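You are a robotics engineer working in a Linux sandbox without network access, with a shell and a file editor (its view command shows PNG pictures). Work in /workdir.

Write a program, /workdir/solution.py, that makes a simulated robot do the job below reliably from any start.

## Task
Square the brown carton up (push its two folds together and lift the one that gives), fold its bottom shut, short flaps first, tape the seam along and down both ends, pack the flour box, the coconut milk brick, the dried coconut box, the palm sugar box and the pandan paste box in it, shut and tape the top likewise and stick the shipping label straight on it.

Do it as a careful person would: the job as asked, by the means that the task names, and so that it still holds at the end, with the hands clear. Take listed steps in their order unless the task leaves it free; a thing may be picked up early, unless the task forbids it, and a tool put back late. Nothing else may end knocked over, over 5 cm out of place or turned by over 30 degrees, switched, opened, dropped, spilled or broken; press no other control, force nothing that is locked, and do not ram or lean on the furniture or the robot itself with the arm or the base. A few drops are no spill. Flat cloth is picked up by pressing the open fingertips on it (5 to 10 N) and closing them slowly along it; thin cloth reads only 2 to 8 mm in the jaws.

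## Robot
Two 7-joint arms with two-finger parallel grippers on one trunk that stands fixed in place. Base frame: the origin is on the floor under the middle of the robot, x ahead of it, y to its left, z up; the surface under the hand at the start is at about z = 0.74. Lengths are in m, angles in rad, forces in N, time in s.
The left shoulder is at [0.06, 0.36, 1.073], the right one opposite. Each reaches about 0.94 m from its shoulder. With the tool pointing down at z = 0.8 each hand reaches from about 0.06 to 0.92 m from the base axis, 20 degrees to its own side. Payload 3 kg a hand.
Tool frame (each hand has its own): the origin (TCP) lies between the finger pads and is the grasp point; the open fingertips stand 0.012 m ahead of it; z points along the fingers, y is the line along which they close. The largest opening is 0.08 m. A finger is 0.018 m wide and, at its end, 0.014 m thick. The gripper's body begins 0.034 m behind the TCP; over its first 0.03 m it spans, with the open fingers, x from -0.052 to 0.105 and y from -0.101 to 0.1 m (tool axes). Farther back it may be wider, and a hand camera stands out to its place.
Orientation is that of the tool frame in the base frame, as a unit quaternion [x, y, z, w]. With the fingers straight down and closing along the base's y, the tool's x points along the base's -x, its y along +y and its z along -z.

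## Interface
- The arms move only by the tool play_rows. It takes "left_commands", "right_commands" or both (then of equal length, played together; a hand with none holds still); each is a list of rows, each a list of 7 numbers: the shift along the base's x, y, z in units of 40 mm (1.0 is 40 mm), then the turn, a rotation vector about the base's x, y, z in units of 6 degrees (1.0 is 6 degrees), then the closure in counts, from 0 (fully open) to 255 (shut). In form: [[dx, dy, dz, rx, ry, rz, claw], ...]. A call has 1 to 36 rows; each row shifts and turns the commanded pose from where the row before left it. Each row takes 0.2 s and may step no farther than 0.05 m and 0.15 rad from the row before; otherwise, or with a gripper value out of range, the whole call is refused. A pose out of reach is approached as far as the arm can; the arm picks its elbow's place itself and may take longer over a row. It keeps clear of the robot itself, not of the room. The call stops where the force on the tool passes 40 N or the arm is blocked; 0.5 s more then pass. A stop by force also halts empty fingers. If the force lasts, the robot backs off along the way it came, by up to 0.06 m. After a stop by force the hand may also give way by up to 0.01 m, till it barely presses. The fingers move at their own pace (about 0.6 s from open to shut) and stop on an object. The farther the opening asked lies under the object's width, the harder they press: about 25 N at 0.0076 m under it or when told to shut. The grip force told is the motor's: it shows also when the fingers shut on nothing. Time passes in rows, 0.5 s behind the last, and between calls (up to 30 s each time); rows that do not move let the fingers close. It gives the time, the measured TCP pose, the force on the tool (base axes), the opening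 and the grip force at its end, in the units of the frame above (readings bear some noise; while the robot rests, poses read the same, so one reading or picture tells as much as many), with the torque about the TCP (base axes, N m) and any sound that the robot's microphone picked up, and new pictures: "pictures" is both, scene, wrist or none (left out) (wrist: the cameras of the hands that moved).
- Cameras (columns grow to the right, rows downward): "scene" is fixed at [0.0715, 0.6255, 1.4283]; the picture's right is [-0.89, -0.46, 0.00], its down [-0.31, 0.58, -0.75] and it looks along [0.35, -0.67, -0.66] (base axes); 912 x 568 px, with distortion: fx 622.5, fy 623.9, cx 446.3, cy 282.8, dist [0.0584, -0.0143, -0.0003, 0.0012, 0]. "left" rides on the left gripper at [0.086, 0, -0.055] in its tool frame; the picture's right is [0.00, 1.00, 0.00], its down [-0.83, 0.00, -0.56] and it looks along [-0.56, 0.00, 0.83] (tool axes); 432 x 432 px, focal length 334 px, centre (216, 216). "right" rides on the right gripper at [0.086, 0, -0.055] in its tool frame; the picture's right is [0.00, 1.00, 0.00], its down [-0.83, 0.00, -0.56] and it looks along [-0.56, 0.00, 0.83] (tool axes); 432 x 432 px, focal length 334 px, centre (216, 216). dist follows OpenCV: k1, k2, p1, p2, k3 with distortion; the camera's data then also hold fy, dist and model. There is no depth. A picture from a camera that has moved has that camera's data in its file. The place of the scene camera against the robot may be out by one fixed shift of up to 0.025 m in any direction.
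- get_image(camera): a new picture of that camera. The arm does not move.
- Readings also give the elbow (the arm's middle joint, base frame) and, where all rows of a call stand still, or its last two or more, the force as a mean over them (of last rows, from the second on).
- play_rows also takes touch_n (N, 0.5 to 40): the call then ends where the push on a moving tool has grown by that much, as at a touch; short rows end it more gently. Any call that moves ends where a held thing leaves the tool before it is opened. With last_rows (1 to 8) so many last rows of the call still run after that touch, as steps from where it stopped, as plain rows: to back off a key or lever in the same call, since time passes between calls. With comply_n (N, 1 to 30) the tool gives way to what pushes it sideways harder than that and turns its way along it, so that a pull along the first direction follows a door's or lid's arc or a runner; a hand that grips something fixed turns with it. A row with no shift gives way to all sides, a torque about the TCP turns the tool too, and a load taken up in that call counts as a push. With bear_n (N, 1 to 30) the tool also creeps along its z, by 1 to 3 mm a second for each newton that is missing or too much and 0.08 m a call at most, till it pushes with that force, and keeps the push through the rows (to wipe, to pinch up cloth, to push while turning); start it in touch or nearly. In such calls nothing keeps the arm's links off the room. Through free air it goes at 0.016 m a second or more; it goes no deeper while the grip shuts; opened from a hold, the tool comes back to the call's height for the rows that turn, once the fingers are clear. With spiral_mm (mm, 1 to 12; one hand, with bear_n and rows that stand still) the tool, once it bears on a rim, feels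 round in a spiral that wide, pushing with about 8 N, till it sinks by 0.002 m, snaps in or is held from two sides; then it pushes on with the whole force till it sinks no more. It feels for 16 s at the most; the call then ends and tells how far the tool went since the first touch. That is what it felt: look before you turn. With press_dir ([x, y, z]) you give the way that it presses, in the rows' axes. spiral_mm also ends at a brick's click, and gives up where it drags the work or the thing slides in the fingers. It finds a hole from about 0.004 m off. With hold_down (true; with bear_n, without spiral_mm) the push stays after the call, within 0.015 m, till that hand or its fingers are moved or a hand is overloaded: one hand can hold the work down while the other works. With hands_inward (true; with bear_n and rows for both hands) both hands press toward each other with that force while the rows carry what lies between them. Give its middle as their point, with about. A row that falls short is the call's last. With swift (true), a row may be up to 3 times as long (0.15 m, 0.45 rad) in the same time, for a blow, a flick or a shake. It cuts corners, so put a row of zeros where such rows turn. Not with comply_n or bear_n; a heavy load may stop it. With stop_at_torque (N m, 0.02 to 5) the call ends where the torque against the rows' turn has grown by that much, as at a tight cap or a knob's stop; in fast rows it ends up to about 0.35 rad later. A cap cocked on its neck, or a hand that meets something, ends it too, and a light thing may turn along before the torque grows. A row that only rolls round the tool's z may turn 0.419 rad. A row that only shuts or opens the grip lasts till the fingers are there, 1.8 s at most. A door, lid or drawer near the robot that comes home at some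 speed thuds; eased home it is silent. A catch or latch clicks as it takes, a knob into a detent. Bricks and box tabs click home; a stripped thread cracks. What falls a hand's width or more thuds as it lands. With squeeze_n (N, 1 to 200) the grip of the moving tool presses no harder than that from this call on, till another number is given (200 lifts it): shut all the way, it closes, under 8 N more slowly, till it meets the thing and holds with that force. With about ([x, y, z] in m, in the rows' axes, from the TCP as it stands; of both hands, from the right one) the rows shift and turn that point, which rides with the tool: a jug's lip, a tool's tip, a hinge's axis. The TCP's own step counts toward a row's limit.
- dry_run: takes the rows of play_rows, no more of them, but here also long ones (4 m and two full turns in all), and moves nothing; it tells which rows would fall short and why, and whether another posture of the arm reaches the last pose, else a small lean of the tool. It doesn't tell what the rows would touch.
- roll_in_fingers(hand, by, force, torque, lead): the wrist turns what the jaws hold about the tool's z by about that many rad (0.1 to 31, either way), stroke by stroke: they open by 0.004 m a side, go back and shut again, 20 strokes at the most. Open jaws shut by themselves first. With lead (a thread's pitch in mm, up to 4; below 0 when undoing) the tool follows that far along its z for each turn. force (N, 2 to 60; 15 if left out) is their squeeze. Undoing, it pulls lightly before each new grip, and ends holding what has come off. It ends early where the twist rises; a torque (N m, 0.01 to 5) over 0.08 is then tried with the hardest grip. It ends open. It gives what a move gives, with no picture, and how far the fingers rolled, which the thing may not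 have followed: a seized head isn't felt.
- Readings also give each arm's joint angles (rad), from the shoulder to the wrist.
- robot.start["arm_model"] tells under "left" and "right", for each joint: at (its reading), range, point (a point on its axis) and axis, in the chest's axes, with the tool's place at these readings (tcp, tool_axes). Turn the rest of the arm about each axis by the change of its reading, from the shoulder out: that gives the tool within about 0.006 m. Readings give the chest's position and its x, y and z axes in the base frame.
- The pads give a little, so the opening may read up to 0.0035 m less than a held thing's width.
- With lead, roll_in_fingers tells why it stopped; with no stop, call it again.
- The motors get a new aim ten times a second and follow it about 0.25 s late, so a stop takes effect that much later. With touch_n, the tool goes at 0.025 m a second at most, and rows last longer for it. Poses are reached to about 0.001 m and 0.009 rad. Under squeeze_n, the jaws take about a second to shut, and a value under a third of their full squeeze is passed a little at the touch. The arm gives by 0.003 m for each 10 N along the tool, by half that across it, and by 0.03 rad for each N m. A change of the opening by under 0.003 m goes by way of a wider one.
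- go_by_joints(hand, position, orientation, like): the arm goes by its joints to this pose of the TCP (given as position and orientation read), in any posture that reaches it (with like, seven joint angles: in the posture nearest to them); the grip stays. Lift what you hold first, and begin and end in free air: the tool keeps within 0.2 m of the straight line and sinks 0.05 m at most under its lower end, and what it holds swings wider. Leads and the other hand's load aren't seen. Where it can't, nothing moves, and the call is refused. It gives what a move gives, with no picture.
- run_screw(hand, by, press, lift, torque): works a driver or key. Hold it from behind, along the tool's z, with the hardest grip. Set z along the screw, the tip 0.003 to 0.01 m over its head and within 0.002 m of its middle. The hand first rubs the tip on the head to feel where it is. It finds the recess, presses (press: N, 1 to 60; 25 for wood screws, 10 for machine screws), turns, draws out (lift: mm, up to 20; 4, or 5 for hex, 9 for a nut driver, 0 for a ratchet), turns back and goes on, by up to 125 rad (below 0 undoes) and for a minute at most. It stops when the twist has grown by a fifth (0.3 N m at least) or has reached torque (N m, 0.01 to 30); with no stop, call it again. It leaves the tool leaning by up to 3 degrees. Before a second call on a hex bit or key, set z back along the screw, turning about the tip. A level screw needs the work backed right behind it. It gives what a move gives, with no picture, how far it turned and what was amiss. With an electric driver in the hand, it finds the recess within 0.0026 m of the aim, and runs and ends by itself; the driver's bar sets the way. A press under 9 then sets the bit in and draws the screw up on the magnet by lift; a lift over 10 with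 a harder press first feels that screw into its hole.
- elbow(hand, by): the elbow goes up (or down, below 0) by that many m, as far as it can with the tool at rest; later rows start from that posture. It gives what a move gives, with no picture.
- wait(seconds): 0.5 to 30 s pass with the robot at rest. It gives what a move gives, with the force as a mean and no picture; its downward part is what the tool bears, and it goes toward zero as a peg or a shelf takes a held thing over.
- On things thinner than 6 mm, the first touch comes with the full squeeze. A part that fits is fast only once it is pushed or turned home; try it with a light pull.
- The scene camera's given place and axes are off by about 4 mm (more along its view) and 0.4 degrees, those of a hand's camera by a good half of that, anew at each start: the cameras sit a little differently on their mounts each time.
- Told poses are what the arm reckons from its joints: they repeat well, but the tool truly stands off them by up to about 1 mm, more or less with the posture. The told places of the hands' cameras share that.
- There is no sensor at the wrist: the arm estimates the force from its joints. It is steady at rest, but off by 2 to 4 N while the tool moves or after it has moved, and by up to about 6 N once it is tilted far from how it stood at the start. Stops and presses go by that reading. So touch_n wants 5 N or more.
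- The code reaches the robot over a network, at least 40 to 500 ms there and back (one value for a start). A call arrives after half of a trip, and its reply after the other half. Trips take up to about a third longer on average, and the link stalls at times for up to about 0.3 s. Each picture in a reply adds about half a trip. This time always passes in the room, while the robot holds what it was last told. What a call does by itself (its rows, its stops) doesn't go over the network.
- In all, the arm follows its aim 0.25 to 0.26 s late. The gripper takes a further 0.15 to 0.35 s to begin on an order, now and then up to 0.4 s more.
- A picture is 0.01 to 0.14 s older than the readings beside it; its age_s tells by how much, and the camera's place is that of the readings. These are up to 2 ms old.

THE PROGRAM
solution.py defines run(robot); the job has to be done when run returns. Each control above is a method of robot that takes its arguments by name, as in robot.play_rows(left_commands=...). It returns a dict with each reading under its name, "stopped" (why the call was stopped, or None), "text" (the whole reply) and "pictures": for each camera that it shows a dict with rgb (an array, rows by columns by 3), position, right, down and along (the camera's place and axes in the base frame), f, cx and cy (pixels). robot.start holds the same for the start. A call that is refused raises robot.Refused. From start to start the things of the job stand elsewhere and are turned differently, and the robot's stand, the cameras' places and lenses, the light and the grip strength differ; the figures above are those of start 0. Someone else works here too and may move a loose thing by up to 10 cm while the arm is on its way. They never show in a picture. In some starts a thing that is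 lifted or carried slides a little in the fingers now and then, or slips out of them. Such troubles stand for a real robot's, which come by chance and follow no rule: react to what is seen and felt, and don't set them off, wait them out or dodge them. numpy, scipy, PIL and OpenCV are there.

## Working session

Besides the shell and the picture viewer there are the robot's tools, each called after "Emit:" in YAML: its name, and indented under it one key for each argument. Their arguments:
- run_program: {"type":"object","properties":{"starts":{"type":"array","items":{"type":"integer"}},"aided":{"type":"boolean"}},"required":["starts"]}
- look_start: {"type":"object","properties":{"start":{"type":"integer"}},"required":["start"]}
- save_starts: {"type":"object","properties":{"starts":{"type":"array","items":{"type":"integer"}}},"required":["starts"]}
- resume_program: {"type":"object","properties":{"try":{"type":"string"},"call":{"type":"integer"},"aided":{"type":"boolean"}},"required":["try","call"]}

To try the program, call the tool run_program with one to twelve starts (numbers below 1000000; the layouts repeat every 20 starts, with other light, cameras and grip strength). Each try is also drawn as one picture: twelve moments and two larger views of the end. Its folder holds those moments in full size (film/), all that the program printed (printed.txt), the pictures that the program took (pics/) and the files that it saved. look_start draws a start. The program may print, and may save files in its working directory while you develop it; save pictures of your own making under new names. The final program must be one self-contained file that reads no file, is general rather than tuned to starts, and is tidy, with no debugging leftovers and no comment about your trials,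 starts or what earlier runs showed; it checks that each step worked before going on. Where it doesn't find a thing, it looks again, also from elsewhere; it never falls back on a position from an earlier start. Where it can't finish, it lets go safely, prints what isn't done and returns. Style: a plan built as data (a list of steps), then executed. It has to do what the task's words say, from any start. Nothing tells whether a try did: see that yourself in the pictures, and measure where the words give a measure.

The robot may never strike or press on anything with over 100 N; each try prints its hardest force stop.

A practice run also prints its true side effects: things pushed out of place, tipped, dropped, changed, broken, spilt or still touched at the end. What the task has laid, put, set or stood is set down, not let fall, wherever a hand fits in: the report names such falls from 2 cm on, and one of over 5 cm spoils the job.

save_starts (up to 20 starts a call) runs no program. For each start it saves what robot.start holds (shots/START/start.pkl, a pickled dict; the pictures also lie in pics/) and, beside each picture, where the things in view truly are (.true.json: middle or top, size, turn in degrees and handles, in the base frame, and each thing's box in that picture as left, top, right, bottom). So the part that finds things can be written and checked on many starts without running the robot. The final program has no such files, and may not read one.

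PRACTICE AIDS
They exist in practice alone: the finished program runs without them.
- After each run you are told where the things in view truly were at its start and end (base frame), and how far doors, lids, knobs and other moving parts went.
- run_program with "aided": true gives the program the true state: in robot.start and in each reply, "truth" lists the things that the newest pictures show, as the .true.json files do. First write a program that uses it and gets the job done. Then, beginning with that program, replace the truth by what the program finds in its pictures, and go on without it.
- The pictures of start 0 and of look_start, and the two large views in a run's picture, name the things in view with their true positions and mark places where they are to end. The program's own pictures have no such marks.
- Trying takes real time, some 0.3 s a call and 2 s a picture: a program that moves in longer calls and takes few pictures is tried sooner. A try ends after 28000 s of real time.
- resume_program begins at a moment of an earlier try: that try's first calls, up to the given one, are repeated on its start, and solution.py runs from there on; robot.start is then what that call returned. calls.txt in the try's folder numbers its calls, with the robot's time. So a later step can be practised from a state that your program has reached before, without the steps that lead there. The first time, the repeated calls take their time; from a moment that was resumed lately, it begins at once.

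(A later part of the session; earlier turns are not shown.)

```bash
cd /workdir; cat src/bench.py src/carton.py
```

```text
SIDES = (('left', -1), ('right', 1))
PARKED = {'left': A([0.40, 0.33, 1.08]), 'right': A([0.42, -0.42, 1.08])}
EASY_POSTURE = (0, -0.4, 0, 2.5, 0, 1.0, 0)
HANDY = A([0.48, -0.10])                      # where both arms work on the carton with most ease
LEAST_SCORE = {'carton': 0.15, 'gun': 0.9, 'label': 0.8, **dict.fromkeys(BOXES, 0.62)}
LEAFLET_SLOPE = 63


def require(condition, complaint):
    if not condition:
        raise Trouble(complaint)


def hand_hull(pose, opening):
    """Points on the outside of a hand at this pose."""
    points = [(x, y * (opening / 2 + out), z) for x in (-0.009, 0.009) for y in (-1, 1) for out, z in ((0, TIP), (0.014, TIP), (0.026, -0.025))]
    points += [(x * (0.032 if abs(y) < 0.06 else 0.02), y, z) for x in (-1, 1) for y in np.linspace(-0.102, 0.102, 9) for z in (-0.037, -0.11)]
    points += [(-0.052, y, z) for y in (-0.018, 0.018) for z in (-0.05, -0.088)]
    points += [(x, y, z) for x in (0.08, 0.11) for y in (-0.013, 0.013) for z in (-0.055, -0.085)]
    points += ring((0, 0, -0.15), 0.05, 8) + ring((0, 0, -0.21), 0.06, 8)
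    return pose[0] + A(points) @ pose[1].T


def wrist_yaw(R):
    """How far a hand is turned about the vertical, counted through the middle of the wrist's range."""
    x, y, z, w = Rot.from_matrix(R @ DOWN.T).as_quat()
    return wrap(2 * math.degrees(math.atan2(z, w)) - 35) + 35


class Bench(Arms):
    """What is known of the things on the table, how to look at them and how to get about between them."""

    def __init__(self, robot):
        super().__init__(robot)
        self.offsets = {h: [] for h in HANDS}
        self.places, self.sizes = {}, dict(BOXES)     # a place is (x, y, z, yaw)
        self.front, self.back = 0.25, 0.67            # the table's edge and the leaflet's foot, until they are seen
        self.roll, self.shear, self.flaps = 0, 2, [[0, 0], [0, 0]]
        self.packed, self.held = [], None

    def carton(self):
        """Its middle, the direction along it to the right and the direction across it, away from the robot."""
        x, y, _, yaw = self.places['carton']
        return A([x, y, TABLE + STAND[self.roll]]), heading(yaw), heading(yaw + 90)

    def carton_top(self):
        if self.roll == 0:
            return TABLE + 2 * BOARD + WIDTH * sd(self.shear)
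        return TABLE + STAND[self.roll] + RIM + BOARD + FLAP * cd(self.flaps[self.roll > 0][1])

    def blocks(self, without=(), elbow_room=()):
        """The things in the way as (place, middle, length, width, height); elbow_room adds what a hand needs to take them."""
        parts = {'label': [((FEEDER_BEHIND, 0), *FEEDER), ((0, 0), *LABEL, FEEDER[2])],
                 'gun': [((0, 0), 0.13, 0.024, 0.042), (ROLL[:2], 0.105, 0.105, 0.058), ((0.21, -0.005), 0.08, 0.085, 0.058)],
                 'carton': [((0, 0), LENGTH + 2 * BOARD, WIDTH + 2 * BOARD, self.carton_top() - TABLE)],
                 **{name: [((0, 0), *size)] for name, size in self.sizes.items() if name not in self.packed}}
        for name in elbow_room:
            if name in parts:
                parts[name].append(((0, 0), 0.07, 0.21, 0.01))
        return [(self.places[name], *part) for name in parts if name not in without for part in parts[name]]

    def room(self, points, blocks):
        """The least distance of each set of points from the blocks and the leaflet."""
        room = (self.back - points[..., 0]) * sd(LEAFLET_SLOPE) + (points[..., 2] - TABLE) * cd(LEAFLET_SLOPE)
        for place, middle, length, width, height in blocks:
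            beyond = np.abs((points - place[:3]) @ turn(UP, place[3]) - [*middle, 0]) - [length / 2, width / 2, height]
            room = np.minimum(room, np.linalg.norm(np.maximum(beyond, 0), axis=-1) + np.minimum(beyond.max(-1), 0))
        return room.min(-1)

    def route(self, h, p, R, closure=None):
        """Waypoints to a pose through the free air over the carton and short of the shelf."""
        height = self.carton_top() + (0.08 if self.held else 0.055)

        def climb(q, R):
            x = min(q[0], self.back - 0.07 + min(-0.05, 0.25 * R[0, 2]))
            return [A([q[0], q[1], max(q[2], 0.91)]), A([x, q[1], max(q[2], 0.98)]), A([x, q[1], max(q[2], height, 0.98)])]

        closure = self.c[h] if closure is None else closure
        if np.linalg.norm(p - self.p[h]) < 0.06 and angle_between(R, self.R[h]) < 45:
            return [(p, R, closure)] * 4
        up, down = climb(self.p[h], self.R[h]), climb(p, R)[::-1]
        midway = turn(UP, (wrist_yaw(self.R[h]) + wrist_yaw(R)) / 2) @ DOWN
        return [*((q, None) for q in up), ((up[-1] + down[0]) / 2, midway, closure), *((q, R) for q in down), (p, R)]

    def travel(self, closure=None, roughly=False, **poses):
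        self.path(**{h: self.route(h, *pose, closure) for h, pose in poses.items()}, step=0.048, spin=0.145, hold=1, roughly=roughly)

    def view(self, h):
        view = View(self.picture(h), self.offsets[h], self.width(h) > 0.079)
        snap(self, h, view)  #dev
        return view

    def look(self, **poses):
        self.travel(0, True, **poses)
        return [self.view(h) for h in poses]

    def shape(self, name):
        if name in BOXES:
            return box_shape(name, self.sizes[name])
        return carton_shape(self.roll, self.shear, self.flaps) if name == 'carton' else gun_shape() if name == 'gun' else label_shape()

    def overview(self, left, right):
        """Both cameras over the table, each given as (eye, x of the spot that it looks at)."""
        return self.look(**{h: view_pose(eye, [x, eye[1], TABLE]) for h, (eye, x) in (('left', left), ('right', right))})

    def search(self, names, aside=0., views=()):
        """Looks over the whole table for these things; aside moves the viewpoints."""
        x = self.front + 0.16
        views = [*views, *self.overview(([x + 0.02, 0.12 + aside, 1.15], x + 0.2), ([x - 0.02, -0.45 + aside, 1.18], x + 0.1))]
        if len(views) < 4:
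            views += self.overview(([x - 0.1, 0.22 + aside, 1.22], x + 0.06), ([x - 0.08, -0.16 + aside, 1.25], x + 0.1))
        for name in names:
            swing = 90 if name in BOXES else 70
            found = [fit([view], self.shape(name), [x + 0.07, view.eye[1], TABLE, 0], 0.26, swing, 0.009) for view in views]
            self.places[name], score = max(found, key=lambda f: f[1])
            self.places[name] = vouch(self, name, self.places[name], score, 0.02)  #dev

    def survey(self):
        """Finds the table's edge, the flat carton and everything that is needed."""
        for aside in (0, 0.06, -0.06):
            poses = {'left': view_pose([0.33, 0.20 + aside, 1.22], [0.52, 0.18 + aside, TABLE]),
                     'right': view_pose([0.33, -0.14 + aside, 1.25], [0.50, -0.12 + aside, TABLE])}
            self.path(**{h: [(*pose, 0)] for h, pose in poses.items()}, hold=2, roughly=True)
            views = [self.view(h) for h in HANDS]
            self.places['carton'], score = fit(views, self.shape('carton'), [0.48, -0.03, TABLE, -90], 0.17, 30, 0.008)
            self.places['carton'] = vouch(self, 'carton', self.places['carton'], score, 0.02)  #dev
            if score > LEAST_SCORE['carton']:
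                break
        require(score > LEAST_SCORE['carton'], 'the carton is not to be seen')
        x, y = self.places['carton'][:2]
        self.front = table_edge(views[:1], (x - 0.26, x - 0.08), (y + 0.16, 0.45), -1)
        self.back = table_edge(views[1:], (self.front + 0.39, self.front + 0.47), (-0.22, -0.02), 1)
        note('front', round(self.front, 3), 'back', round(self.back, 3))  #dev
        self.search([*BOXES, 'gun', 'label'], views=views)
        self.gun_home = self.places['gun']

    def find(self, name, close_view):
        """Looks at a thing from close by, following it until it is where the last look had it."""
        for attempt in range(6):
            expected = self.places[name]
            h, pose = close_view(expected)
            views = self.look(**{h: pose})
            place, score = fit(views, self.shape(name), expected, 0.12, 90 if name in BOXES else 45, 0.006)
            if name in BOXES and score < 0.9:
                place, score = self.match_tipped(name, views, place, score)
            place = vouch(self, name, place, score, 0.005)  #dev
            if score < LEAST_SCORE[name]:
                self.search([name], (0, 0.07, -0.07)[attempt % 3])
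                continue
            self.places[name] = place
            if np.linalg.norm(place[:2] - expected[:2]) < 0.025 and abs(wrap(place[3] - expected[3], 180)) < 25:
                return place
        raise Trouble(f'the {name} is not to be seen')

    def match_tipped(self, name, views, place, score):
        """The best match of a box that may have come to lie on another face."""
        length, width, height = BOXES[name]
        best = score + 0.1
        for size in {(length, width, height), (length, height, width), (width, height, length)} - {self.sizes[name]}:
            other, other_score = fit(views, box_shape(name, size), self.places[name], 0.12, 90, 0.006)
            note('      tipped?', size, round(other_score, 2))  #dev
            if other_score > best:
                place, score, best, self.sizes[name] = other, other_score, other_score, size
        return place, score

    def match_carton(self, views):
        shape, expected = self.shape('carton'), self.places['carton']
        place, score = max(fit(views, shape, expected, 0.02, 6, 0.004), fit(views, shape, expected, 0.11, 25, 0.008), key=lambda f: f[1])
        place = vouch(self, 'carton', place, score, 0.003)  #dev
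        require(score > LEAST_SCORE['carton'], 'the carton is not to be seen')
        self.places['carton'] = place
        return np.linalg.norm(place[:2] - expected[:2])

    def measure_carton(self):
        """Both hands look at the carton from over its ends, where they are ready to take it."""
        for _ in range(3):
            c, u, _ = self.carton()
            over = A([*c[:2], min(self.carton_top() + 0.245, 1.14)])
            views = self.look(**{h: (over + s * u * 0.135, tool(-UP, s * u)) for h, s in SIDES})
            if self.match_carton(views) < 0.04:
                break
        return views


SQUARING_SHIFT = 0.085                        # the carton slides this far to the right as it rises, away from the boxes
RESTING = (60, 50)                            # where folded short and long flaps spring back to
CLAMP_OPENING = 0.03
# Holds of the carton: how far the hands are spun about its length at the start and at the end, and the spot that they press on.
ONTO_TOP, ONTO_SIDE, ONTO_BOTTOM = ((0, -90), (-0.014, 0.02)), ((-90, 0), (-0.022, 0.02)), ((-90, 0), (0.033, 0.06))
BOTTOM_UP, TOP_UP = ((-25, -25), (-0.014, 0)), ((-25, -25), (0.028, 0))


def left_stop(c, u, a):
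    """The left hand as a stop behind the lower left fold, while the end walls stand at a degrees."""
    lean, high = np.interp(a, [85, 106], [8, 17]), np.interp(a, [80, 106], [0, 0.011])
    R, heel = tool(u * sd(lean) - UP * cd(lean), -u), A([-0.009, 0, TIP])
    body = [R @ ([-0.052, 0, z] - heel) for z in (-0.05, -0.088)]
    along = min(0, *((q[2] + high) * cd(a) / sd(a) - q @ u for q in body))
    return c + u * (along - LENGTH / 2 - 0.004) + UP * (high + 0.004) - R @ heel, R


def vee(c, u, a, out=0., lift=0., gap=0.034):
    """The right hand with the upper right fold between its fingertips."""
    slope, mid = max(a / 2, 40), u * cd(a / 2) + UP * sd(a / 2)
    wall, axis = u * cd(a) + UP * sd(a), u * cd(slope) + UP * sd(slope)
    fold = c + u * LENGTH / 2 + UP * BOARD + wall * WIDTH + mid * BOARD / sd(a / 2)
    tips = fold - (u * cd(a - slope) + wall * cd(slope)) * gap / 2 / sd(a)
    return tips + axis * (TIP + out) + UP * lift, tool(-axis, np.cross(u, UP)), claw(gap)


def clamp(centre, yaw, roll, spin, grip, gap, lean=45):
    """Both hands against the end walls; grip: the spot on them, toward the top and toward the wall that was uppermost."""
    u = heading(yaw)
    at = centre + turn(u, roll) @ (heading(yaw + 90) * grip[0] + UP * grip[1])
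    return {h: (at + s * u * (LENGTH / 2 + BOARD + 0.0143 + gap), turn(u, spin) @ tool(-s * u * sd(lean) - UP * cd(lean), s * u),
                claw(CLAMP_OPENING)) for h, s in SIDES}


def flap_push(rim, u, side, angle, clear=0.):
    """Shut fingers on a long flap (side -1 near, +1 far) that stands at this angle."""
    w = np.cross(UP, u) * side
    azimuth, lean = (np.interp(angle, [0, 60], [-78, -50]), 40) if side > 0 else (-70, 25)
    ahead = turn(UP, azimuth) @ -w
    R = tool(ahead * sd(lean) - UP * cd(lean), -ahead)
    up, out = UP * cd(angle) - w * sd(angle), w * cd(angle) + UP * sd(angle)
    point = rim + w * WIDTH / 2 + u * side * 0.04 + up * np.interp(angle, [20, 70, 90], [0.072, 0.042, 0.034]) + out * (BOARD + clear)
    foremost = min(R @ A([x, y, 0]) @ out for x in (-0.008, 0.008) for y in (-0.014, 0.014))
    return point - R[:, 2] * TIP - out * foremost, R, 255


class Folder(Bench):
    """Squares, turns and folds the carton."""

    def both(self, poses, **options):
        return self.path(**{h: [pose[h] for pose in poses] for h in HANDS}, **options)

    def base(self):
        c, u, _ = self.carton()
        return A([*c[:2], TABLE]), u

    def measure_shear(self, angles):
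        """The right camera looks into the carton's open end to see how far its end walls have risen."""
        c, u = self.base()
        target = c + u * 0.07 + UP * 0.07
        views = self.look(right=view_pose(target + np.cross(u, UP) * 0.2 + UP * 0.27, target, -u))
        found = [(*fit(views, carton_shape(0, a), self.places['carton'], 0.02, 5, starts=1), a) for a in angles]
        self.places['carton'], score, self.shear = max(found, key=lambda f: f[1])
        note('   shear', self.shear, ' '.join(f'{f[1]:.2f}' for f in found))  #dev
        self.places['carton'] = vouch(self, 'carton', self.places['carton'], score, 0.004)  #dev

    def push_folds_together(self):
        """Pushes the folds together, lifts the right one and swings the end walls past upright."""
        for _ in range(3):
            c, u = self.base()
            if self.match_carton(self.look(**{h: (c + u * (0.085 + s * 0.16) + UP * 0.25, tool(-UP, s * u)) for h, s in SIDES})) < 0.03:
                break
        c, u = self.base()
        z = u * sd(8) - UP * cd(8)
        beside = {'left': c - u * (LENGTH / 2 + 0.013) + UP * 0.003, 'right': c + u * (LENGTH / 2 + WIDTH + 0.015) + UP * 0.005}

        def hands(inward, up, clearing=0.):
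            return {h: (beside[h] - s * u * inward - u * clearing * (s < 0) + UP * up - z * TIP, tool(z, s * u), 110) for h, s in SIDES}

        self.both([hands(0.02, 0.1), hands(0.02, 0.03)])
        self.both([hands(0.02, 0.015), hands(0, 0.015, 0.008), hands(0, 0.012), hands(0, 0)], step=0.004, hold=1)
        show(self, 'beside')  #dev
        require(self.by('right', -u * 0.03, step=0.002, touch_n=7), 'the folds were not where they were seen')
        fold = self.p['right'] + self.R['right'] @ A([-0.009, 0, 0.006]) - u * 0.003
        show(self, 'touch')  #dev
        self.by('right', -u * 0.005, step=0.002)
        self.by('right', UP * 0.012, step=0.003)
        self.by('right', -u * 0.012, step=0.002, hold=2)
        show(self, 'given')  #dev

        def swing(a, shift, most):
            lean = np.interp(a, [10, 60, 120], [-8, -5, 0])
            Ra = tool(-u * sd(lean) - UP * cd(lean), u)
            contact = A([-0.009, 0, np.interp(most, [75, 103], [0.006, -0.008])])
            at = fold + u * (shift + WIDTH * (cd(a) - cd(2))) + UP * WIDTH * (sd(a) - sd(2))
            return {'left': left_stop(c + u * shift, u, a), 'right': (at - Ra @ contact, Ra)}

        self.both([swing(a, np.interp(a, [61, 91], [0, SQUARING_SHIFT]), a) for a in range(13, 107, 3)], hold=1)
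        show(self, 'risen')  #dev
        self.wait(20)
        self.both([swing(a, SQUARING_SHIFT, 106) for a in range(103, 38, -3)])
        self.by('right', u * 0.03 + UP * 0.07)
        self.places['carton'] = self.places['carton'] + [*(u * SQUARING_SHIFT), 0]
        self.shear = 55
        self.measure_shear([2, 15, *range(30, 80, 4)])
        require(self.shear > 20, 'the carton has stayed flat')

    def set_square(self):
        """Takes the raised fold between the fingertips and bends the creases well past square, so that they stay."""
        c, u = self.base()

        def swing(start, end, lift, with_stop):
            angles = list(np.linspace(start, end, int(abs(end - start) / 3) + 2)[1:])
            while angles:
                try:
                    return self.path(right=[vee(c, u, a, 0, lift(a)) for a in angles],
                                     left=[left_stop(c, u, a) for a in angles] if with_stop else None)
                except Slipped:                       # the fold shifts between the fingertips, which do not grip it
                    angles = angles[1 + int(np.argmin([np.linalg.norm(vee(c, u, a)[0] - self.p['right']) for a in angles])):]

        stop, R = left_stop(c, u, self.shear)
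        if np.linalg.norm(self.p['left'] - stop) > 0.04:
            self.travel(110, left=(stop - u * 0.02 + UP * 0.05, R))
        self.path(left=[(stop, R)], right=[vee(c, u, self.shear, 0.1, 0.04), vee(c, u, self.shear, 0.05)], step=0.03)
        self.go('right', *vee(c, u, self.shear, 0.002), step=0.01)
        show(self, 'vee')  #dev
        swing(self.shear, 108, lambda a: np.interp(a, [96, 108], [0.002, 0]), True)
        show(self, '112')  #dev
        self.by('left', -u * 0.02 + UP * 0.03, step=0.01)
        self.path(left=[(self.p['left'] - u * 0.03 + UP * 0.12, None), (c - u * 0.18 + UP * 0.3 + [0.03, 0, 0], tool(-UP, -u))])
        swing(108, 133, lambda a: 0, False)
        show(self, '133')  #dev
        self.wait(30)
        swing(133, 82, lambda a: np.interp(a, [85, 105], [0.012, 0]), False)
        self.go('right', *vee(c, u, 82, 0.06, 0.012))
        self.measure_shear([*range(50, 86, 5), 90])
        require(self.shear >= 85, 'the carton does not stay square')
        self.shear = 90

    def free_spot(self, yaw, roll, hands, nearest, elbow_room):
        """The handiest spot for the carton that leaves room for it and for hands at these poses, given about the origin."""
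        deep = WIDTH + 2 * BOARD if roll else 2 * (RIM + FLAP)
        footprint = A(spread(UP * (TABLE + 0.003), LENGTH + 2 * BOARD, deep))[::2] @ turn(UP, yaw).T
        points = np.vstack([footprint, *(hand_hull(pose, CLAMP_OPENING) for pose in hands)])
        nearest = max(nearest, self.front + 0.115)
        spots = A([(x, y, 0) for x in np.arange(nearest, max(nearest, self.front + 0.19) + 0.005, 0.01) for y in np.arange(-0.2, 0.02, 0.01)])
        room = self.room(spots[:, None] + points, self.blocks(['carton'], elbow_room))
        best = (np.minimum(room, 0.012) - 0.6 * np.sum((spots[:, :2] - HANDY) ** 2, axis=1)).argmax()
        note('   spot', f3(spots[best, :2] * 1000), 'room', round(room[best] * 1000))  #dev
        return spots[best]

    def move_carton(self, yaw, roll, hold, next_hold, nearest, elbow_room=()):
        """Clamps the carton between the hands, lifts it, turns it to this yaw and roll and sets it down on a free spot."""
        spins, grip = hold
        self.measure_carton()
        start, from_yaw, from_roll = self.carton()[0], self.places['carton'][3], self.roll
        end = UP * (TABLE + STAND[roll] + 0.0005)
        hands = [*clamp(end, yaw, roll, spins[1], grip, 0.008).values(), *clamp(end, yaw, roll, next_hold[0][0], next_hold[1], 0.008).values()]
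        end = end + self.free_spot(yaw, roll, hands, nearest, elbow_room)
        if roll == from_roll and np.linalg.norm(end - start) < 0.015 and abs(yaw - from_yaw) < 4:
            return
        high = start[2] + 0.047 if roll == from_roll else TABLE + 0.185

        def at(k, z, gap=-0.003, spun=1., lean=45):
            centre, spin = A([*(start + (end - start) * k)[:2], z]), np.interp(k, [0, 1], spins) * spun
            return clamp(centre, from_yaw + (yaw - from_yaw) * k, from_roll + (roll - from_roll) * k, spin, grip, gap, lean)

        def way_in(k, z):
            """Upright hands come down beside the carton and lean only then, under the shelf."""
            return [at(k, z + 0.16, 0.05, 0, 0), at(k, z + 0.05, 0.04, 0, 15), at(k, z + 0.04, 0.03, 0.3), at(k, z + 0.025, 0.018), at(k, z, 0.012)]

        self.both(way_in(0, start[2]))
        self.both([at(0, start[2])], step=0.004, hold=3)
        show(self, 'clamp')  #dev
        self.both([at(0, high)], step=0.02)
        self.both([at(k, high) for k in np.linspace(0, 1, 19)[1:]] + [at(1, end[2] + 0.012)], step=0.02)
        show(self, 'turned')  #dev
        self.roll, self.places['carton'] = roll, A([*end[:2], TABLE, yaw])
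        self.both([at(1, end[2])], step=0.003, hold=2)
        show(self, 'down')  #dev
        self.both([at(1, end[2], 0.006)], step=0.002)
        self.both(way_in(1, end[2])[::-1], step=0.03)

    def fold_short_flaps(self, beyond):
        """Both hands fold the short flaps in from the ends, that many degrees past level, and hold them till they set."""
        self.measure_carton()
        c, u, _ = self.carton()

        def hands(inward, height, slope):
            poses = {}
            for h, s in SIDES:
                R = tool(-s * u * cd(slope) - UP * sd(slope), -UP)
                poses[h] = c + s * u * (LENGTH / 2 - inward) + UP * (SHORT_RIM + height) - R @ A([0.009, 0, TIP]), R, claw(0.03)
            return poses

        self.both([hands(-0.07, 0.13, 35), hands(-0.04, 0.07, 25), hands(-0.02, 0.05, 25)])
        self.both([hands(0.012, 0.046, 25), hands(0.028, 0.032, 25), hands(0.028, BOARD, 25)], step=0.006)
        self.both([hands(0.028 * cd(a) + BOARD * sd(a), BOARD * cd(a) - 0.028 * sd(a), max(25, a + 3)) for a in (beyond / 2, beyond)], step=0.003)
        show(self, 'tucked')  #dev
        self.wait(15)
        self.both([hands(0.025, 0.01, 30), hands(0, 0.06, 25)], step=0.01)
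        self.both([hands(-0.06, 0.14, 40)])
        self.flaps[self.roll > 0][0] = RESTING[0]

    def fold_long_flaps(self):
        """The left hand holds both short flaps down until the far flap lies on them, then folds the near one."""
        self.measure_carton()
        c, u, far = self.carton()
        rim = c + UP * RIM
        hold = rim - far * 0.05 + UP * (TIP - 0.004)
        fold = [(a, 0.) for a in range(0, 91, 10)] + [(90, -0.002)]

        def push(side, angle, clear=0.):
            return flap_push(rim, u, side, angle, clear)

        self.path(right=[(push(1, 0, 0.04)[0] + UP * 0.07 + u * 0.12, turn(UP, 60) @ DOWN, 255)],
                  left=[(hold + far * 0.015 + UP * 0.14, tool(-UP, -far), 0)], squeeze_n=200)
        self.go('left', hold + far * 0.015 + UP * 0.045, step=0.02)
        self.path(left=[(hold + far * 0.012 + UP * 0.028, None), (hold + far * 0.003 + UP * 0.015, None), (hold, None)], step=0.008, hold=1)
        show(self, 'straddle')  #dev
        self.path(right=[(None, push(1, 0)[1]), push(1, 0, 0.04), push(1, 0, 0.015)])
        self.path(right=[push(1, *w) for w in fold], step=0.008, hold=1)
        show(self, 'far shut')  #dev
        self.path(left=[(hold + far * 0.008 + UP * 0.02, None), (hold + far * 0.008 + UP * 0.12, None)], step=0.02)
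        self.path(left=[(push(-1, 0, 0.04)[0] + UP * 0.07, *push(-1, 0)[1:]), push(-1, 0, 0.015)])
        self.path(left=[push(-1, *w) for w in fold], step=0.008, hold=1)
        show(self, 'near shut')  #dev
        self.wait(20)
        self.path(**{h: [push(s, a) for a in (75, 60, 45, 35)] + [(push(s, 35, 0.03)[0] + UP * 0.06 + s * u * 0.1, None)] for h, s in SIDES}, step=0.015)
        self.flaps[self.roll > 0][1] = RESTING[1]
```

```bash
cd /workdir; cat src/pack.py src/label.py src/plan.py src/dev.py
```

```text
GRIP_DEPTH = 0.004                            # the TCP under the top of a box
OFF_CENTRE = 0.029                            # the TCP from the carton's middle, so that the hand's camera fits in


def over_box(place, size, flip=0, lean=0, up=0.):
    """A hand on a box, so far toward one end that the other end fits in the carton."""
    R = turn(UP, wrap(place[3], 180) + flip) @ DOWN
    return A([*place[:2], place[2] + size[2] - GRIP_DEPTH + up]) - R[:, 0] * max(0, size[0] / 2 - 0.046), turn(R[:, 0], lean) @ R


class Packer(Taper):
    """Packs the boxes."""

    def hand_for(self, place):
        return 'left' if place[1] > -0.02 else 'right'

    def take_box(self, name, squeeze):
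        def close_view(place):
            h = self.hand_for(place)
            other = HANDS[h == 'left']
            if np.linalg.norm(self.p[other] - PARKED[other]) > 0.03:
                self.travel(0, **{other: (PARKED[other], DOWN)})
            R = turn(UP, np.clip(wrap(place[3], 180), -70, 70)) @ DOWN
            return h, (A([*place[:2], max(0.90, self.carton_top() - 0.02)]) + R[:, 0] * 0.02, R)

        place, size = self.find(name, close_view), self.sizes[name]
        h = 'left' if np.linalg.norm(self.p['right'] - PARKED['right']) < 0.03 else 'right'
        require(size[2] < 0.06, f'the {name} stands on end')
        opening, blocks = min(0.08, size[1] + 0.018), self.blocks([name])

        def merit(variant):
            pose = over_box(place, size, *variant)
            room = min(self.room(hand_hull((pose[0] + UP * up, pose[1]), opening), blocks) for up in (0, 0.03))
            strain = abs(wrap(place[3], 180) + variant[0] - (10 if h == 'left' else 30))
            return min(room, 0.01) - 0.0002 * abs(variant[1]) - 0.00002 * strain - 0.001 * max(0, strain - 125)

        flips = (0, 180 if wrap(place[3], 180) < 20 else -180)
        variant = max(((flip, lean) for flip in flips for lean in (0, -6, 6, -12, 12)), key=merit)
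        note('   variant', h, variant, round(merit(variant) * 1000))  #dev
        above = over_box(place, size, *variant, self.p[h][2] - place[2] - size[2])
        midway = turn(UP, (wrist_yaw(self.R[h]) + wrist_yaw(above[1])) / 2) @ DOWN
        self.path(**{h: [(None, midway), (*above, claw(opening)), over_box(place, size, *variant, 0.025)]}, step=0.03)
        blocked = self.go(h, *over_box(place, size, *variant), step=0.005, touch_n=8)
        require(not blocked or self.p[h][2] < place[2] + size[2] + 0.002, f'something is in the way of the {name}')
        self.grip(h, 255, squeeze_n=squeeze)
        show(self, 'gripped')  #dev
        require(abs(self.width(h) - size[1] + 0.002) < 0.007, f'the fingers have missed the {name}')
        self.held = name
        self.by(h, UP * 0.03, step=0.008)
        return h

    def stow(self, h, size, side, floor):
        """Lowers the held box into the open carton; side: 0 for the middle, or the end that it is pushed to."""
        c, u, far = self.carton()
        level, block_first = tool(-UP, -far), tool(-UP * cd(8) - far * sd(8), -far)
        line, brim = A([*c[:2], 0.]) + far * OFF_CENTRE, c[2] + RIM + FLAP

        def toward(end, height):
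            """The pose that gets farthest to that end while the forearm stays above the flaps."""
            tilt = {1: 13, 0: 0, -1: 7}[end]
            reach = LENGTH / 2 - 0.002 - 0.101 * cd(tilt) + 0.037 * sd(tilt)
            return line + u * end * reach + UP * height, tool(u * end * sd(tilt) - UP * cd(tilt), -far)

        self.travel(**{h: (line + UP * (brim + 0.07) - far * 0.012, block_first)})
        self.view(h)  #dev
        way_in = [(line + UP * (brim - down) - far * back, block_first) for down, back in ((0.052, 0.016), (0.06, 0.007), (0.085, 0.007))]
        self.path(**{h: [*way_in, (line + UP * (brim - 0.10), level), toward(side, floor + size[2] + 0.012)]}, step=0.012, hold=1)
        show(self, 'in')  #dev
        self.by(h, -UP * 0.022, step=0.002, touch_n=5)
        show(self, 'set')  #dev
        self.held = None
        self.grip(h, claw(size[1] + (0.014 if side else 0.006)))
        over, low = floor + size[2] + TIP + 0.012, floor + size[2] - 0.002
        if side:
            self.path(**{h: [(self.p[h] - self.R[h][:, 2] * 0.026 + UP * 0.003, None), (line + UP * over, level)]}, step=0.01)
            self.grip(h, 255, squeeze_n=8)
            self.path(**{h: [toward(-side, over), toward(-side, low), (line + UP * low - u * side * 0.017, level)]}, step=0.008)
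            spreading = [(None, None, claw(w)) for w in (0.015, 0.03, 0.045, 0.06, 0.07, 0.08, 0.08, 0.08)]
            self.path(**{h: [*spreading, (line + UP * low - u * side * 0.005, None)]}, step=0.004, hold=2)
            show(self, 'pushed')  #dev
            self.grip(h, claw(0.06))
        self.path(**{h: [(line + UP * over, None), (line + UP * (brim + 0.06), None)]}, step=0.02)

    def pack(self, name, squeeze, side, under):
        floor = TABLE + 2 * BOARD if side else TABLE + BOARD
        floor = self.places[under][2] + self.sizes[under][2] if under else floor
        if not self.packed:
            self.measure_carton()
        h = self.take_box(name, squeeze)
        self.stow(h, self.sizes[name], side, floor)
        c, u, far = self.carton()
        views = self.look(**{h: view_pose(c - far * 0.05 + UP * 0.38, c, -u)})
        self.match_carton(views)
        c, u, far = self.carton()
        expected = [*(c + u * side * 0.07 + far * 0.02)[:2], floor, bearing(far)]
        self.places[name], score = fit(views, self.shape(name), expected, 0.04, 25)
        vouch(self, name, self.places[name], score, 1)  #dev
        self.packed.append(name)


STRIP = LABEL[0] / 3                          # the label bends about a line this far from each end
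LABEL_ASIDE = 0.044                           # its middle from the seam


def label_pinch(bend, d, pitch, side):
    """The left hand with the label's free end between its fingertips; d runs from that end along the label."""
    z = d * cd(pitch) - UP * sd(pitch)
    return bend - z * (0.02 + TIP), tool(z, np.cross(UP, d) * side)


class Labeller(Packer):
    """Takes the label from its feeder and sticks it on."""

    def take_label(self):
        def close_view(place):
            R = turn(UP, place[3]) @ DOWN
            return 'left', (A([*place[:2], 0.93]) + R[:, 0] * 0.04, R)

        place = self.find('label', close_view)
        d = heading(place[3])
        bend = A([*place[:2], TABLE + FEEDER[2] + 0.0015]) - d * STRIP / 2
        side = 1 if place[3] > -8 else -1             # the camera's side that spares the wrist
        at, R = label_pinch(bend, d, 40, side)
        self.path(left=[(at - d * 0.1 + UP * 0.13, None), (at - d * 0.07 + UP * 0.1, R, claw(0.05)), (at - d * 0.05 - UP * 0.004, R)], step=0.03)
        self.path(left=[(at - UP * 0.004, R), (at, R)], step=0.006, hold=1)
        show(self, 'at label')  #dev
        self.grip('left', 255, squeeze_n=200)
        show(self, 'pinched')  #dev
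        self.held = 'label'
        self.by('left', (UP - d) * 0.1, step=0.004, hold=1)
        show(self, 'pulled')  #dev
        self.view('left')  #dev
        return side

    def stick_label(self):
        self.measure_carton()
        c, u, far = self.carton()
        middle = c + UP * (RIM + BOARD) + far * LABEL_ASIDE
        self.travel(right=(c + u * 0.2 - far * 0.05 + UP * 0.24, tool(-UP, u)))
        side = self.take_label()
        far_end = middle + u * LABEL[0] / 2

        def laying(angle, extra=0.):
            return label_pinch(far_end + (UP * sd(angle) - u * cd(angle)) * (2 * STRIP - 0.002) + UP * extra, u, 60, side)

        def pressing(along, lean, up):
            R = tool(-u * sd(lean) - UP * cd(lean), u)
            return middle + u * along + UP * up - R @ A([0.009, 0, TIP]), R, 255

        def press(along, lean):
            self.path(right=[pressing(along, lean, 0.03), pressing(along, lean, 0.008)], step=0.02)
            self.by('right', -UP * 0.014, step=0.002, touch_n=7)
            show(self, 'pressed')  #dev

        self.travel(left=laying(80, 0.05))
        self.view('right')  #dev
        self.path(left=[laying(80, 0.01), *(laying(a) for a in (80, 70, 60, 50, 40, 30, 20, 10, 3))], step=0.005, hold=1)
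        show(self, 'laid')  #dev
        self.view('right')  #dev
        self.go('right', *pressing(STRIP + 0.06, 45, 0.06))
        press(STRIP + 0.005, 45)
        self.held = None
        self.grip('left', claw(0.02))
        self.by('left', -u * 0.05 + UP * 0.003, step=0.005)
        self.by('left', -u * 0.08 + UP * 0.12)
        for along in (0, -STRIP, -STRIP - 0.012):
            self.by('right', UP * 0.03, step=0.015)
            press(along, 20)
        self.by('right', UP * 0.05, step=0.015)
        self.flaps = [[90, 90], [90, 90]]
        self.measure_carton()

    def park(self):
        self.travel(0, True, **{h: (PARKED[h], DOWN) for h in HANDS})

    def recover(self, slipped):
        """After trouble: lets go of what has slipped, draws the hands up and brings the arms into an easy posture."""
        for h in HANDS:
            self.sync(h)
        holder = next((h for h in HANDS if self.c[h] == 255 and self.width(h) > 0.012), None)
        if slipped or not holder:
            self.held = None
        for h in HANDS:
            carrying = self.held and h == holder
            with contextlib.suppress(Trouble, self.robot.Refused):
                if not carrying:
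                    self.grip(h, claw(min(0.08, self.width(h) + 0.008)))
            with contextlib.suppress(Trouble, self.robot.Refused):
                self.go(h, A([*self.p[h][:2], max(self.p[h][2], 0.91)]), step=0.015, roughly=True)
        for h in HANDS:
            with contextlib.suppress(Trouble, self.robot.Refused):
                pose = GUN_WAY if self.held == 'gun' and h == holder else (PARKED[h], DOWN)
                self.travel(None, True, **{h: pose})
                self.jump(h, *pose, EASY_POSTURE)


PLAN = [
    ('find everything', 'survey', ()),
    ('push the folds together', 'push_folds_together', ()),
    ('set the carton square', 'set_square', ()),
    ('turn it bottom up', 'move_carton', (-90, -90, ONTO_TOP, BOTTOM_UP, 0.40)),
    ('fold the short bottom flaps', 'fold_short_flaps', (30,)),
    ('fold the long bottom flaps', 'fold_long_flaps', ()),
    ('swing it round for the gun', 'move_carton', (-55, -90, BOTTOM_UP, BOTTOM_UP, 0.40, ['gun'])),
    ('tape the bottom', 'tape', ()),
    ('put the gun back', 'put_gun_back', ()),
    ('swing it back', 'move_carton', (-90, -90, BOTTOM_UP, ONTO_SIDE, 0.40)),
    ('turn it on its side', 'move_carton', (-90, 0, ONTO_SIDE, ONTO_BOTTOM, 0.40)),
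    ('turn it top up', 'move_carton', (-90, 90, ONTO_BOTTOM, TOP_UP, 0.44)),
    ('set it clear of the boxes', 'move_carton', (-90, 90, TOP_UP, TOP_UP, 0.38, list(BOXES))),
    ('pack the flour box', 'pack', ('flour box', 7, -1, None)),
    ('pack the coconut milk brick', 'pack', ('coconut milk brick', 8, 1, None)),
    ('pack the dried coconut box', 'pack', ('dried coconut box', 8, 0, None)),
    ('pack the palm sugar box', 'pack', ('palm sugar box', 8, 1, 'coconut milk brick')),
    ('pack the pandan paste box', 'pack', ('pandan paste box', 4, 0, 'dried coconut box')),
    ('set it within easy reach', 'move_carton', (-90, 90, TOP_UP, TOP_UP, 0.44)),
    ('fold the short top flaps', 'fold_short_flaps', (26,)),
    ('fold the long top flaps', 'fold_long_flaps', ()),
    ('swing it round for the gun', 'move_carton', (-55, 90, TOP_UP, TOP_UP, 0.46, ['gun'])),
    ('tape the top', 'tape', ()),
    ('put the gun back', 'put_gun_back', ()),
    ('stick the label on', 'stick_label', ()),
    ('take the hands away', 'park', ()),
]
ATTEMPTS = 3


def run(robot):
    worker = Labeller(robot)
    first = restore(worker)  #dev
    for number, (title, skill, arguments) in enumerate(PLAN):
        if number < first or number > LAST: continue  #dev
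        begin(worker, number, title)  #dev
        for attempt in range(ATTEMPTS):
            try:
                getattr(worker, skill)(*arguments)
                break
            except (Trouble, robot.Refused) as trouble:
                failed(worker, trouble)  #dev
                print(f'{title}: {trouble}'.split(';')[0])
                worker.recover(isinstance(trouble, Slipped))
        else:
            return  #dev
            print('Not done: ' + '; '.join(step[0] for step in PLAN[number:]))
            return
    begin(worker, 99, 'end')  #dev
import time, pickle, os, re, traceback, io
_log = open('log.txt', 'w')
def note(*a):
    print(*a, file=_log); _log.flush()
f3 = lambda v, n=0: " ".join(f"{x:.{n}f}" for x in v)
_t0 = time.time(); _calls = [0]; LIMIT = [1500, 3000]; LAST = 99; STATE = None; STEP = [0]; _snaps = [0]; _heard = ['']; KNOWN = {}; TRUST = 1
def watchdog():
    _calls[0] += 1
    if _calls[0] > LIMIT[0] or time.time() - _t0 > LIMIT[1]:
        note('WATCHDOG', _calls, time.time() - _t0); os._exit(3)
def show(b, tag='', hands=HANDS):
    o = f"  [{tag}] #{_calls[0]}"
    for h in hands:
        lo, hi = A([-2.862,-1.728,-2.862,.105,-2.862,-.576,-3.648]), A([2.862,1.728,2.862,3.037,2.862,3.124,2.077]); q = b.joints(h); m = np.minimum(q - lo, hi - q)
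        o += f" |{h[0].upper()} {f3(b.pos(h)*1000)} F {f3(b.force(h),0)} w{b.width(h)*1000:.0f}" + (f" j{m.argmin()+1}:{m.min():.2f}" if m.min() < .15 else '')
    if b.sounds != _heard[0]: o += ' ' + ' '.join(re.findall(r'snap|rip|thud|click|crack', b.sounds[len(_heard[0]):] if b.sounds.startswith(_heard[0]) else b.sounds))
    _heard[0] = b.sounds
    note(o)
def T(b, name):
    l = [t for t in b.last.get('truth', []) if t['name'] == name]
    return l[0] if l else None
def true_carton(b):
    side = {'front': (0, 0.0868), 'back': (0, -0.0868), 'left': (-0.1218, 0), 'right': (0.1218, 0)}
    X, Y, o = [], [], ''
    for t in sorted(b.last.get('truth', []), key=lambda t: t['name'][::-1]):
        w = t['name'].split()
        if w[:2] != ['brown', 'carton'] or w[-1] == 'inside': continue
        if len(w) == 2: X.append([*side['front'], 0]); Y.append(t['centre']); continue
        if w[2] not in side: continue
        if w[3] == 'wall': X.append([*side[w[2]], 0]); Y.append(t['centre'])
        else:
            X.append([*side[w[2]], (0.051 if w[2] in ('front', 'back') else 0.047) * (1 if w[3] == 'top' else -1)]); Y.append(t['pivot'])
        if 'now' in t and abs(t['now']) > 1.5 and abs(t['now'] - 90) > 1.5 or w[3] == 'wall' and w[2] == 'right': o += f" {w[2][0]}{w[3][0].upper()}={t.get('now', 0):.0f}"
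    X, Y = A(X), A(Y)
    if b.roll == 0 and b.shear < 90:
        t = T(b, 'brown carton')
        return (A([*t['centre'][:2], TABLE, t['yaw']]) if t else None), o
    if len(X) < 3 or np.linalg.matrix_rank(X - X.mean(0), 0.02) < 2: return None, o
    R = Rot.align_vectors(Y - Y.mean(0), X - X.mean(0))[0].as_matrix(); c = Y.mean(0) - R @ X.mean(0); res = np.abs(X@R.T+c-Y).max()
    return (A([*c[:2], TABLE, wrap(bearing(R[:,0]) + 90, 180) - 90]) if res < .006 else None), f"z {c[2]*1000-740:.0f} up {R[2,2]:.2f} res {res*1000:.0f}{o}"
def vouch(b, name, place, score, tol):
    o, true = '', None
    if name == 'carton': true, o = true_carton(b)
    else:
        t = T(b, {'gun': 'red tape gun', 'label': 'shipping label'}.get(name, name))
        if t:
            true = A([*(t['handles'][0] if name == 'gun' else t['centre'])[:2], place[2], t['yaw'] + 90 * (name == 'label')]); o = f"z {t['centre'][2]*1000-740:.0f}"
    line = f"   {name[:9]} {score:.2f} @ {f3(place[:2]*1000)} {place[3]:.0f}"
    if true is not None:
        e = place - true; e[3] = wrap(e[3], 180 if name in BOXES else 360); bad = np.linalg.norm(e[:2]) > tol or abs(e[3]) > tol * 600
        line += f" err {f3(e[:2]*1000,1)} {e[3]:.1f}" + (' !!' if bad else '')
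        if bad and TRUST == 0: place = true
    note(line, o, f'(s{_snaps[0]})')
    return place
def vouch_gun(b, grip, grasp):
    t = T(b, 'red tape gun')
    if t: note('   gun in hand', f3((A(t['handles'][0]) - b.pos('right')) @ b.rot('right') @ grasp.T * 1000 + grip * 1000, 1), f3((A(t['centre']) - b.pos('right')) @ b.rot('right') @ grasp.T * 1000 + grip * 1000, 1))
def state(b):
    return {k: v for k, v in vars(b).items() if k not in ('robot', 'last', 'sounds')}
def snap(b, h, view):
    _snaps[0] += 1; p = dict(b.last['pictures'][h]); p['rgb'] = cv2.imencode('.png', np.ascontiguousarray(p['rgb']))[1]
    pickle.dump(dict(p, truth=b.last.get('truth'), state=state(b), step=STEP[0], hands={k: (b.pos(k), b.rot(k), b.width(k)) for k in HANDS}), open(f's{_snaps[0]:03d}_{STEP[0]:02d}{h[0]}.pkl', 'wb'))
def spy(b, target, u, far):
    keep = b.p['right'], b.R['right']
    b.go('right', *view_pose(target + u * 0.2 + UP * 0.13 - far * 0.06, target, -far), 0, roughly=True); b.view('right')
    note('   label', T(b, 'shipping label')); b.go('right', *keep)
def begin(b, number, title):
    STEP[0] = number; note(f"{number} {title} #{_calls[0]} t={b.last['clock']:.0f} real={time.time()-_t0:.0f}")
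    pickle.dump((number, _calls[0], state(b)), open(f'state{number:02d}.pk', 'wb'))
def restore(b):
    if STATE is None: return 0
    number, _calls[0], s = pickle.loads(STATE); vars(b).update(s)
    return number
def failed(b, trouble):
    note('TROUBLE', [f'{f.name}:{f.lineno}' for f in traceback.extract_tb(trouble.__traceback__)[1:]], str(trouble)[:200]); show(b, 'trouble')
def fl(b):
    o = ''
    for t in sorted(b.last.get('truth', []), key=lambda t: t['name']):
        w = t['name'].split()
        if w[:2] == ['brown', 'carton'] and 'now' in t and (w[3] == ('top' if b.roll > 0 else 'bottom') or w[2:4] == ['right', 'wall']): o += f" {w[2][0]}{w[3][0].upper()}={t['now']:.1f}"
    c, _ = true_carton(b); note('        ', f3(c[:2] * 1000) + f' {c[3]:.1f}' if c is not None else '', _.split(' res')[0], o)
def load(b, run, step):
    vars(b).update(pickle.load(open(f'/workdir/runs/{run}/state{step:02d}.pk', 'rb'))[2])
    for h in HANDS: b.sync(h); b.c[h] = 255 if b.last[h + '_finger_force'] > 3 else claw(b.width(h))
```

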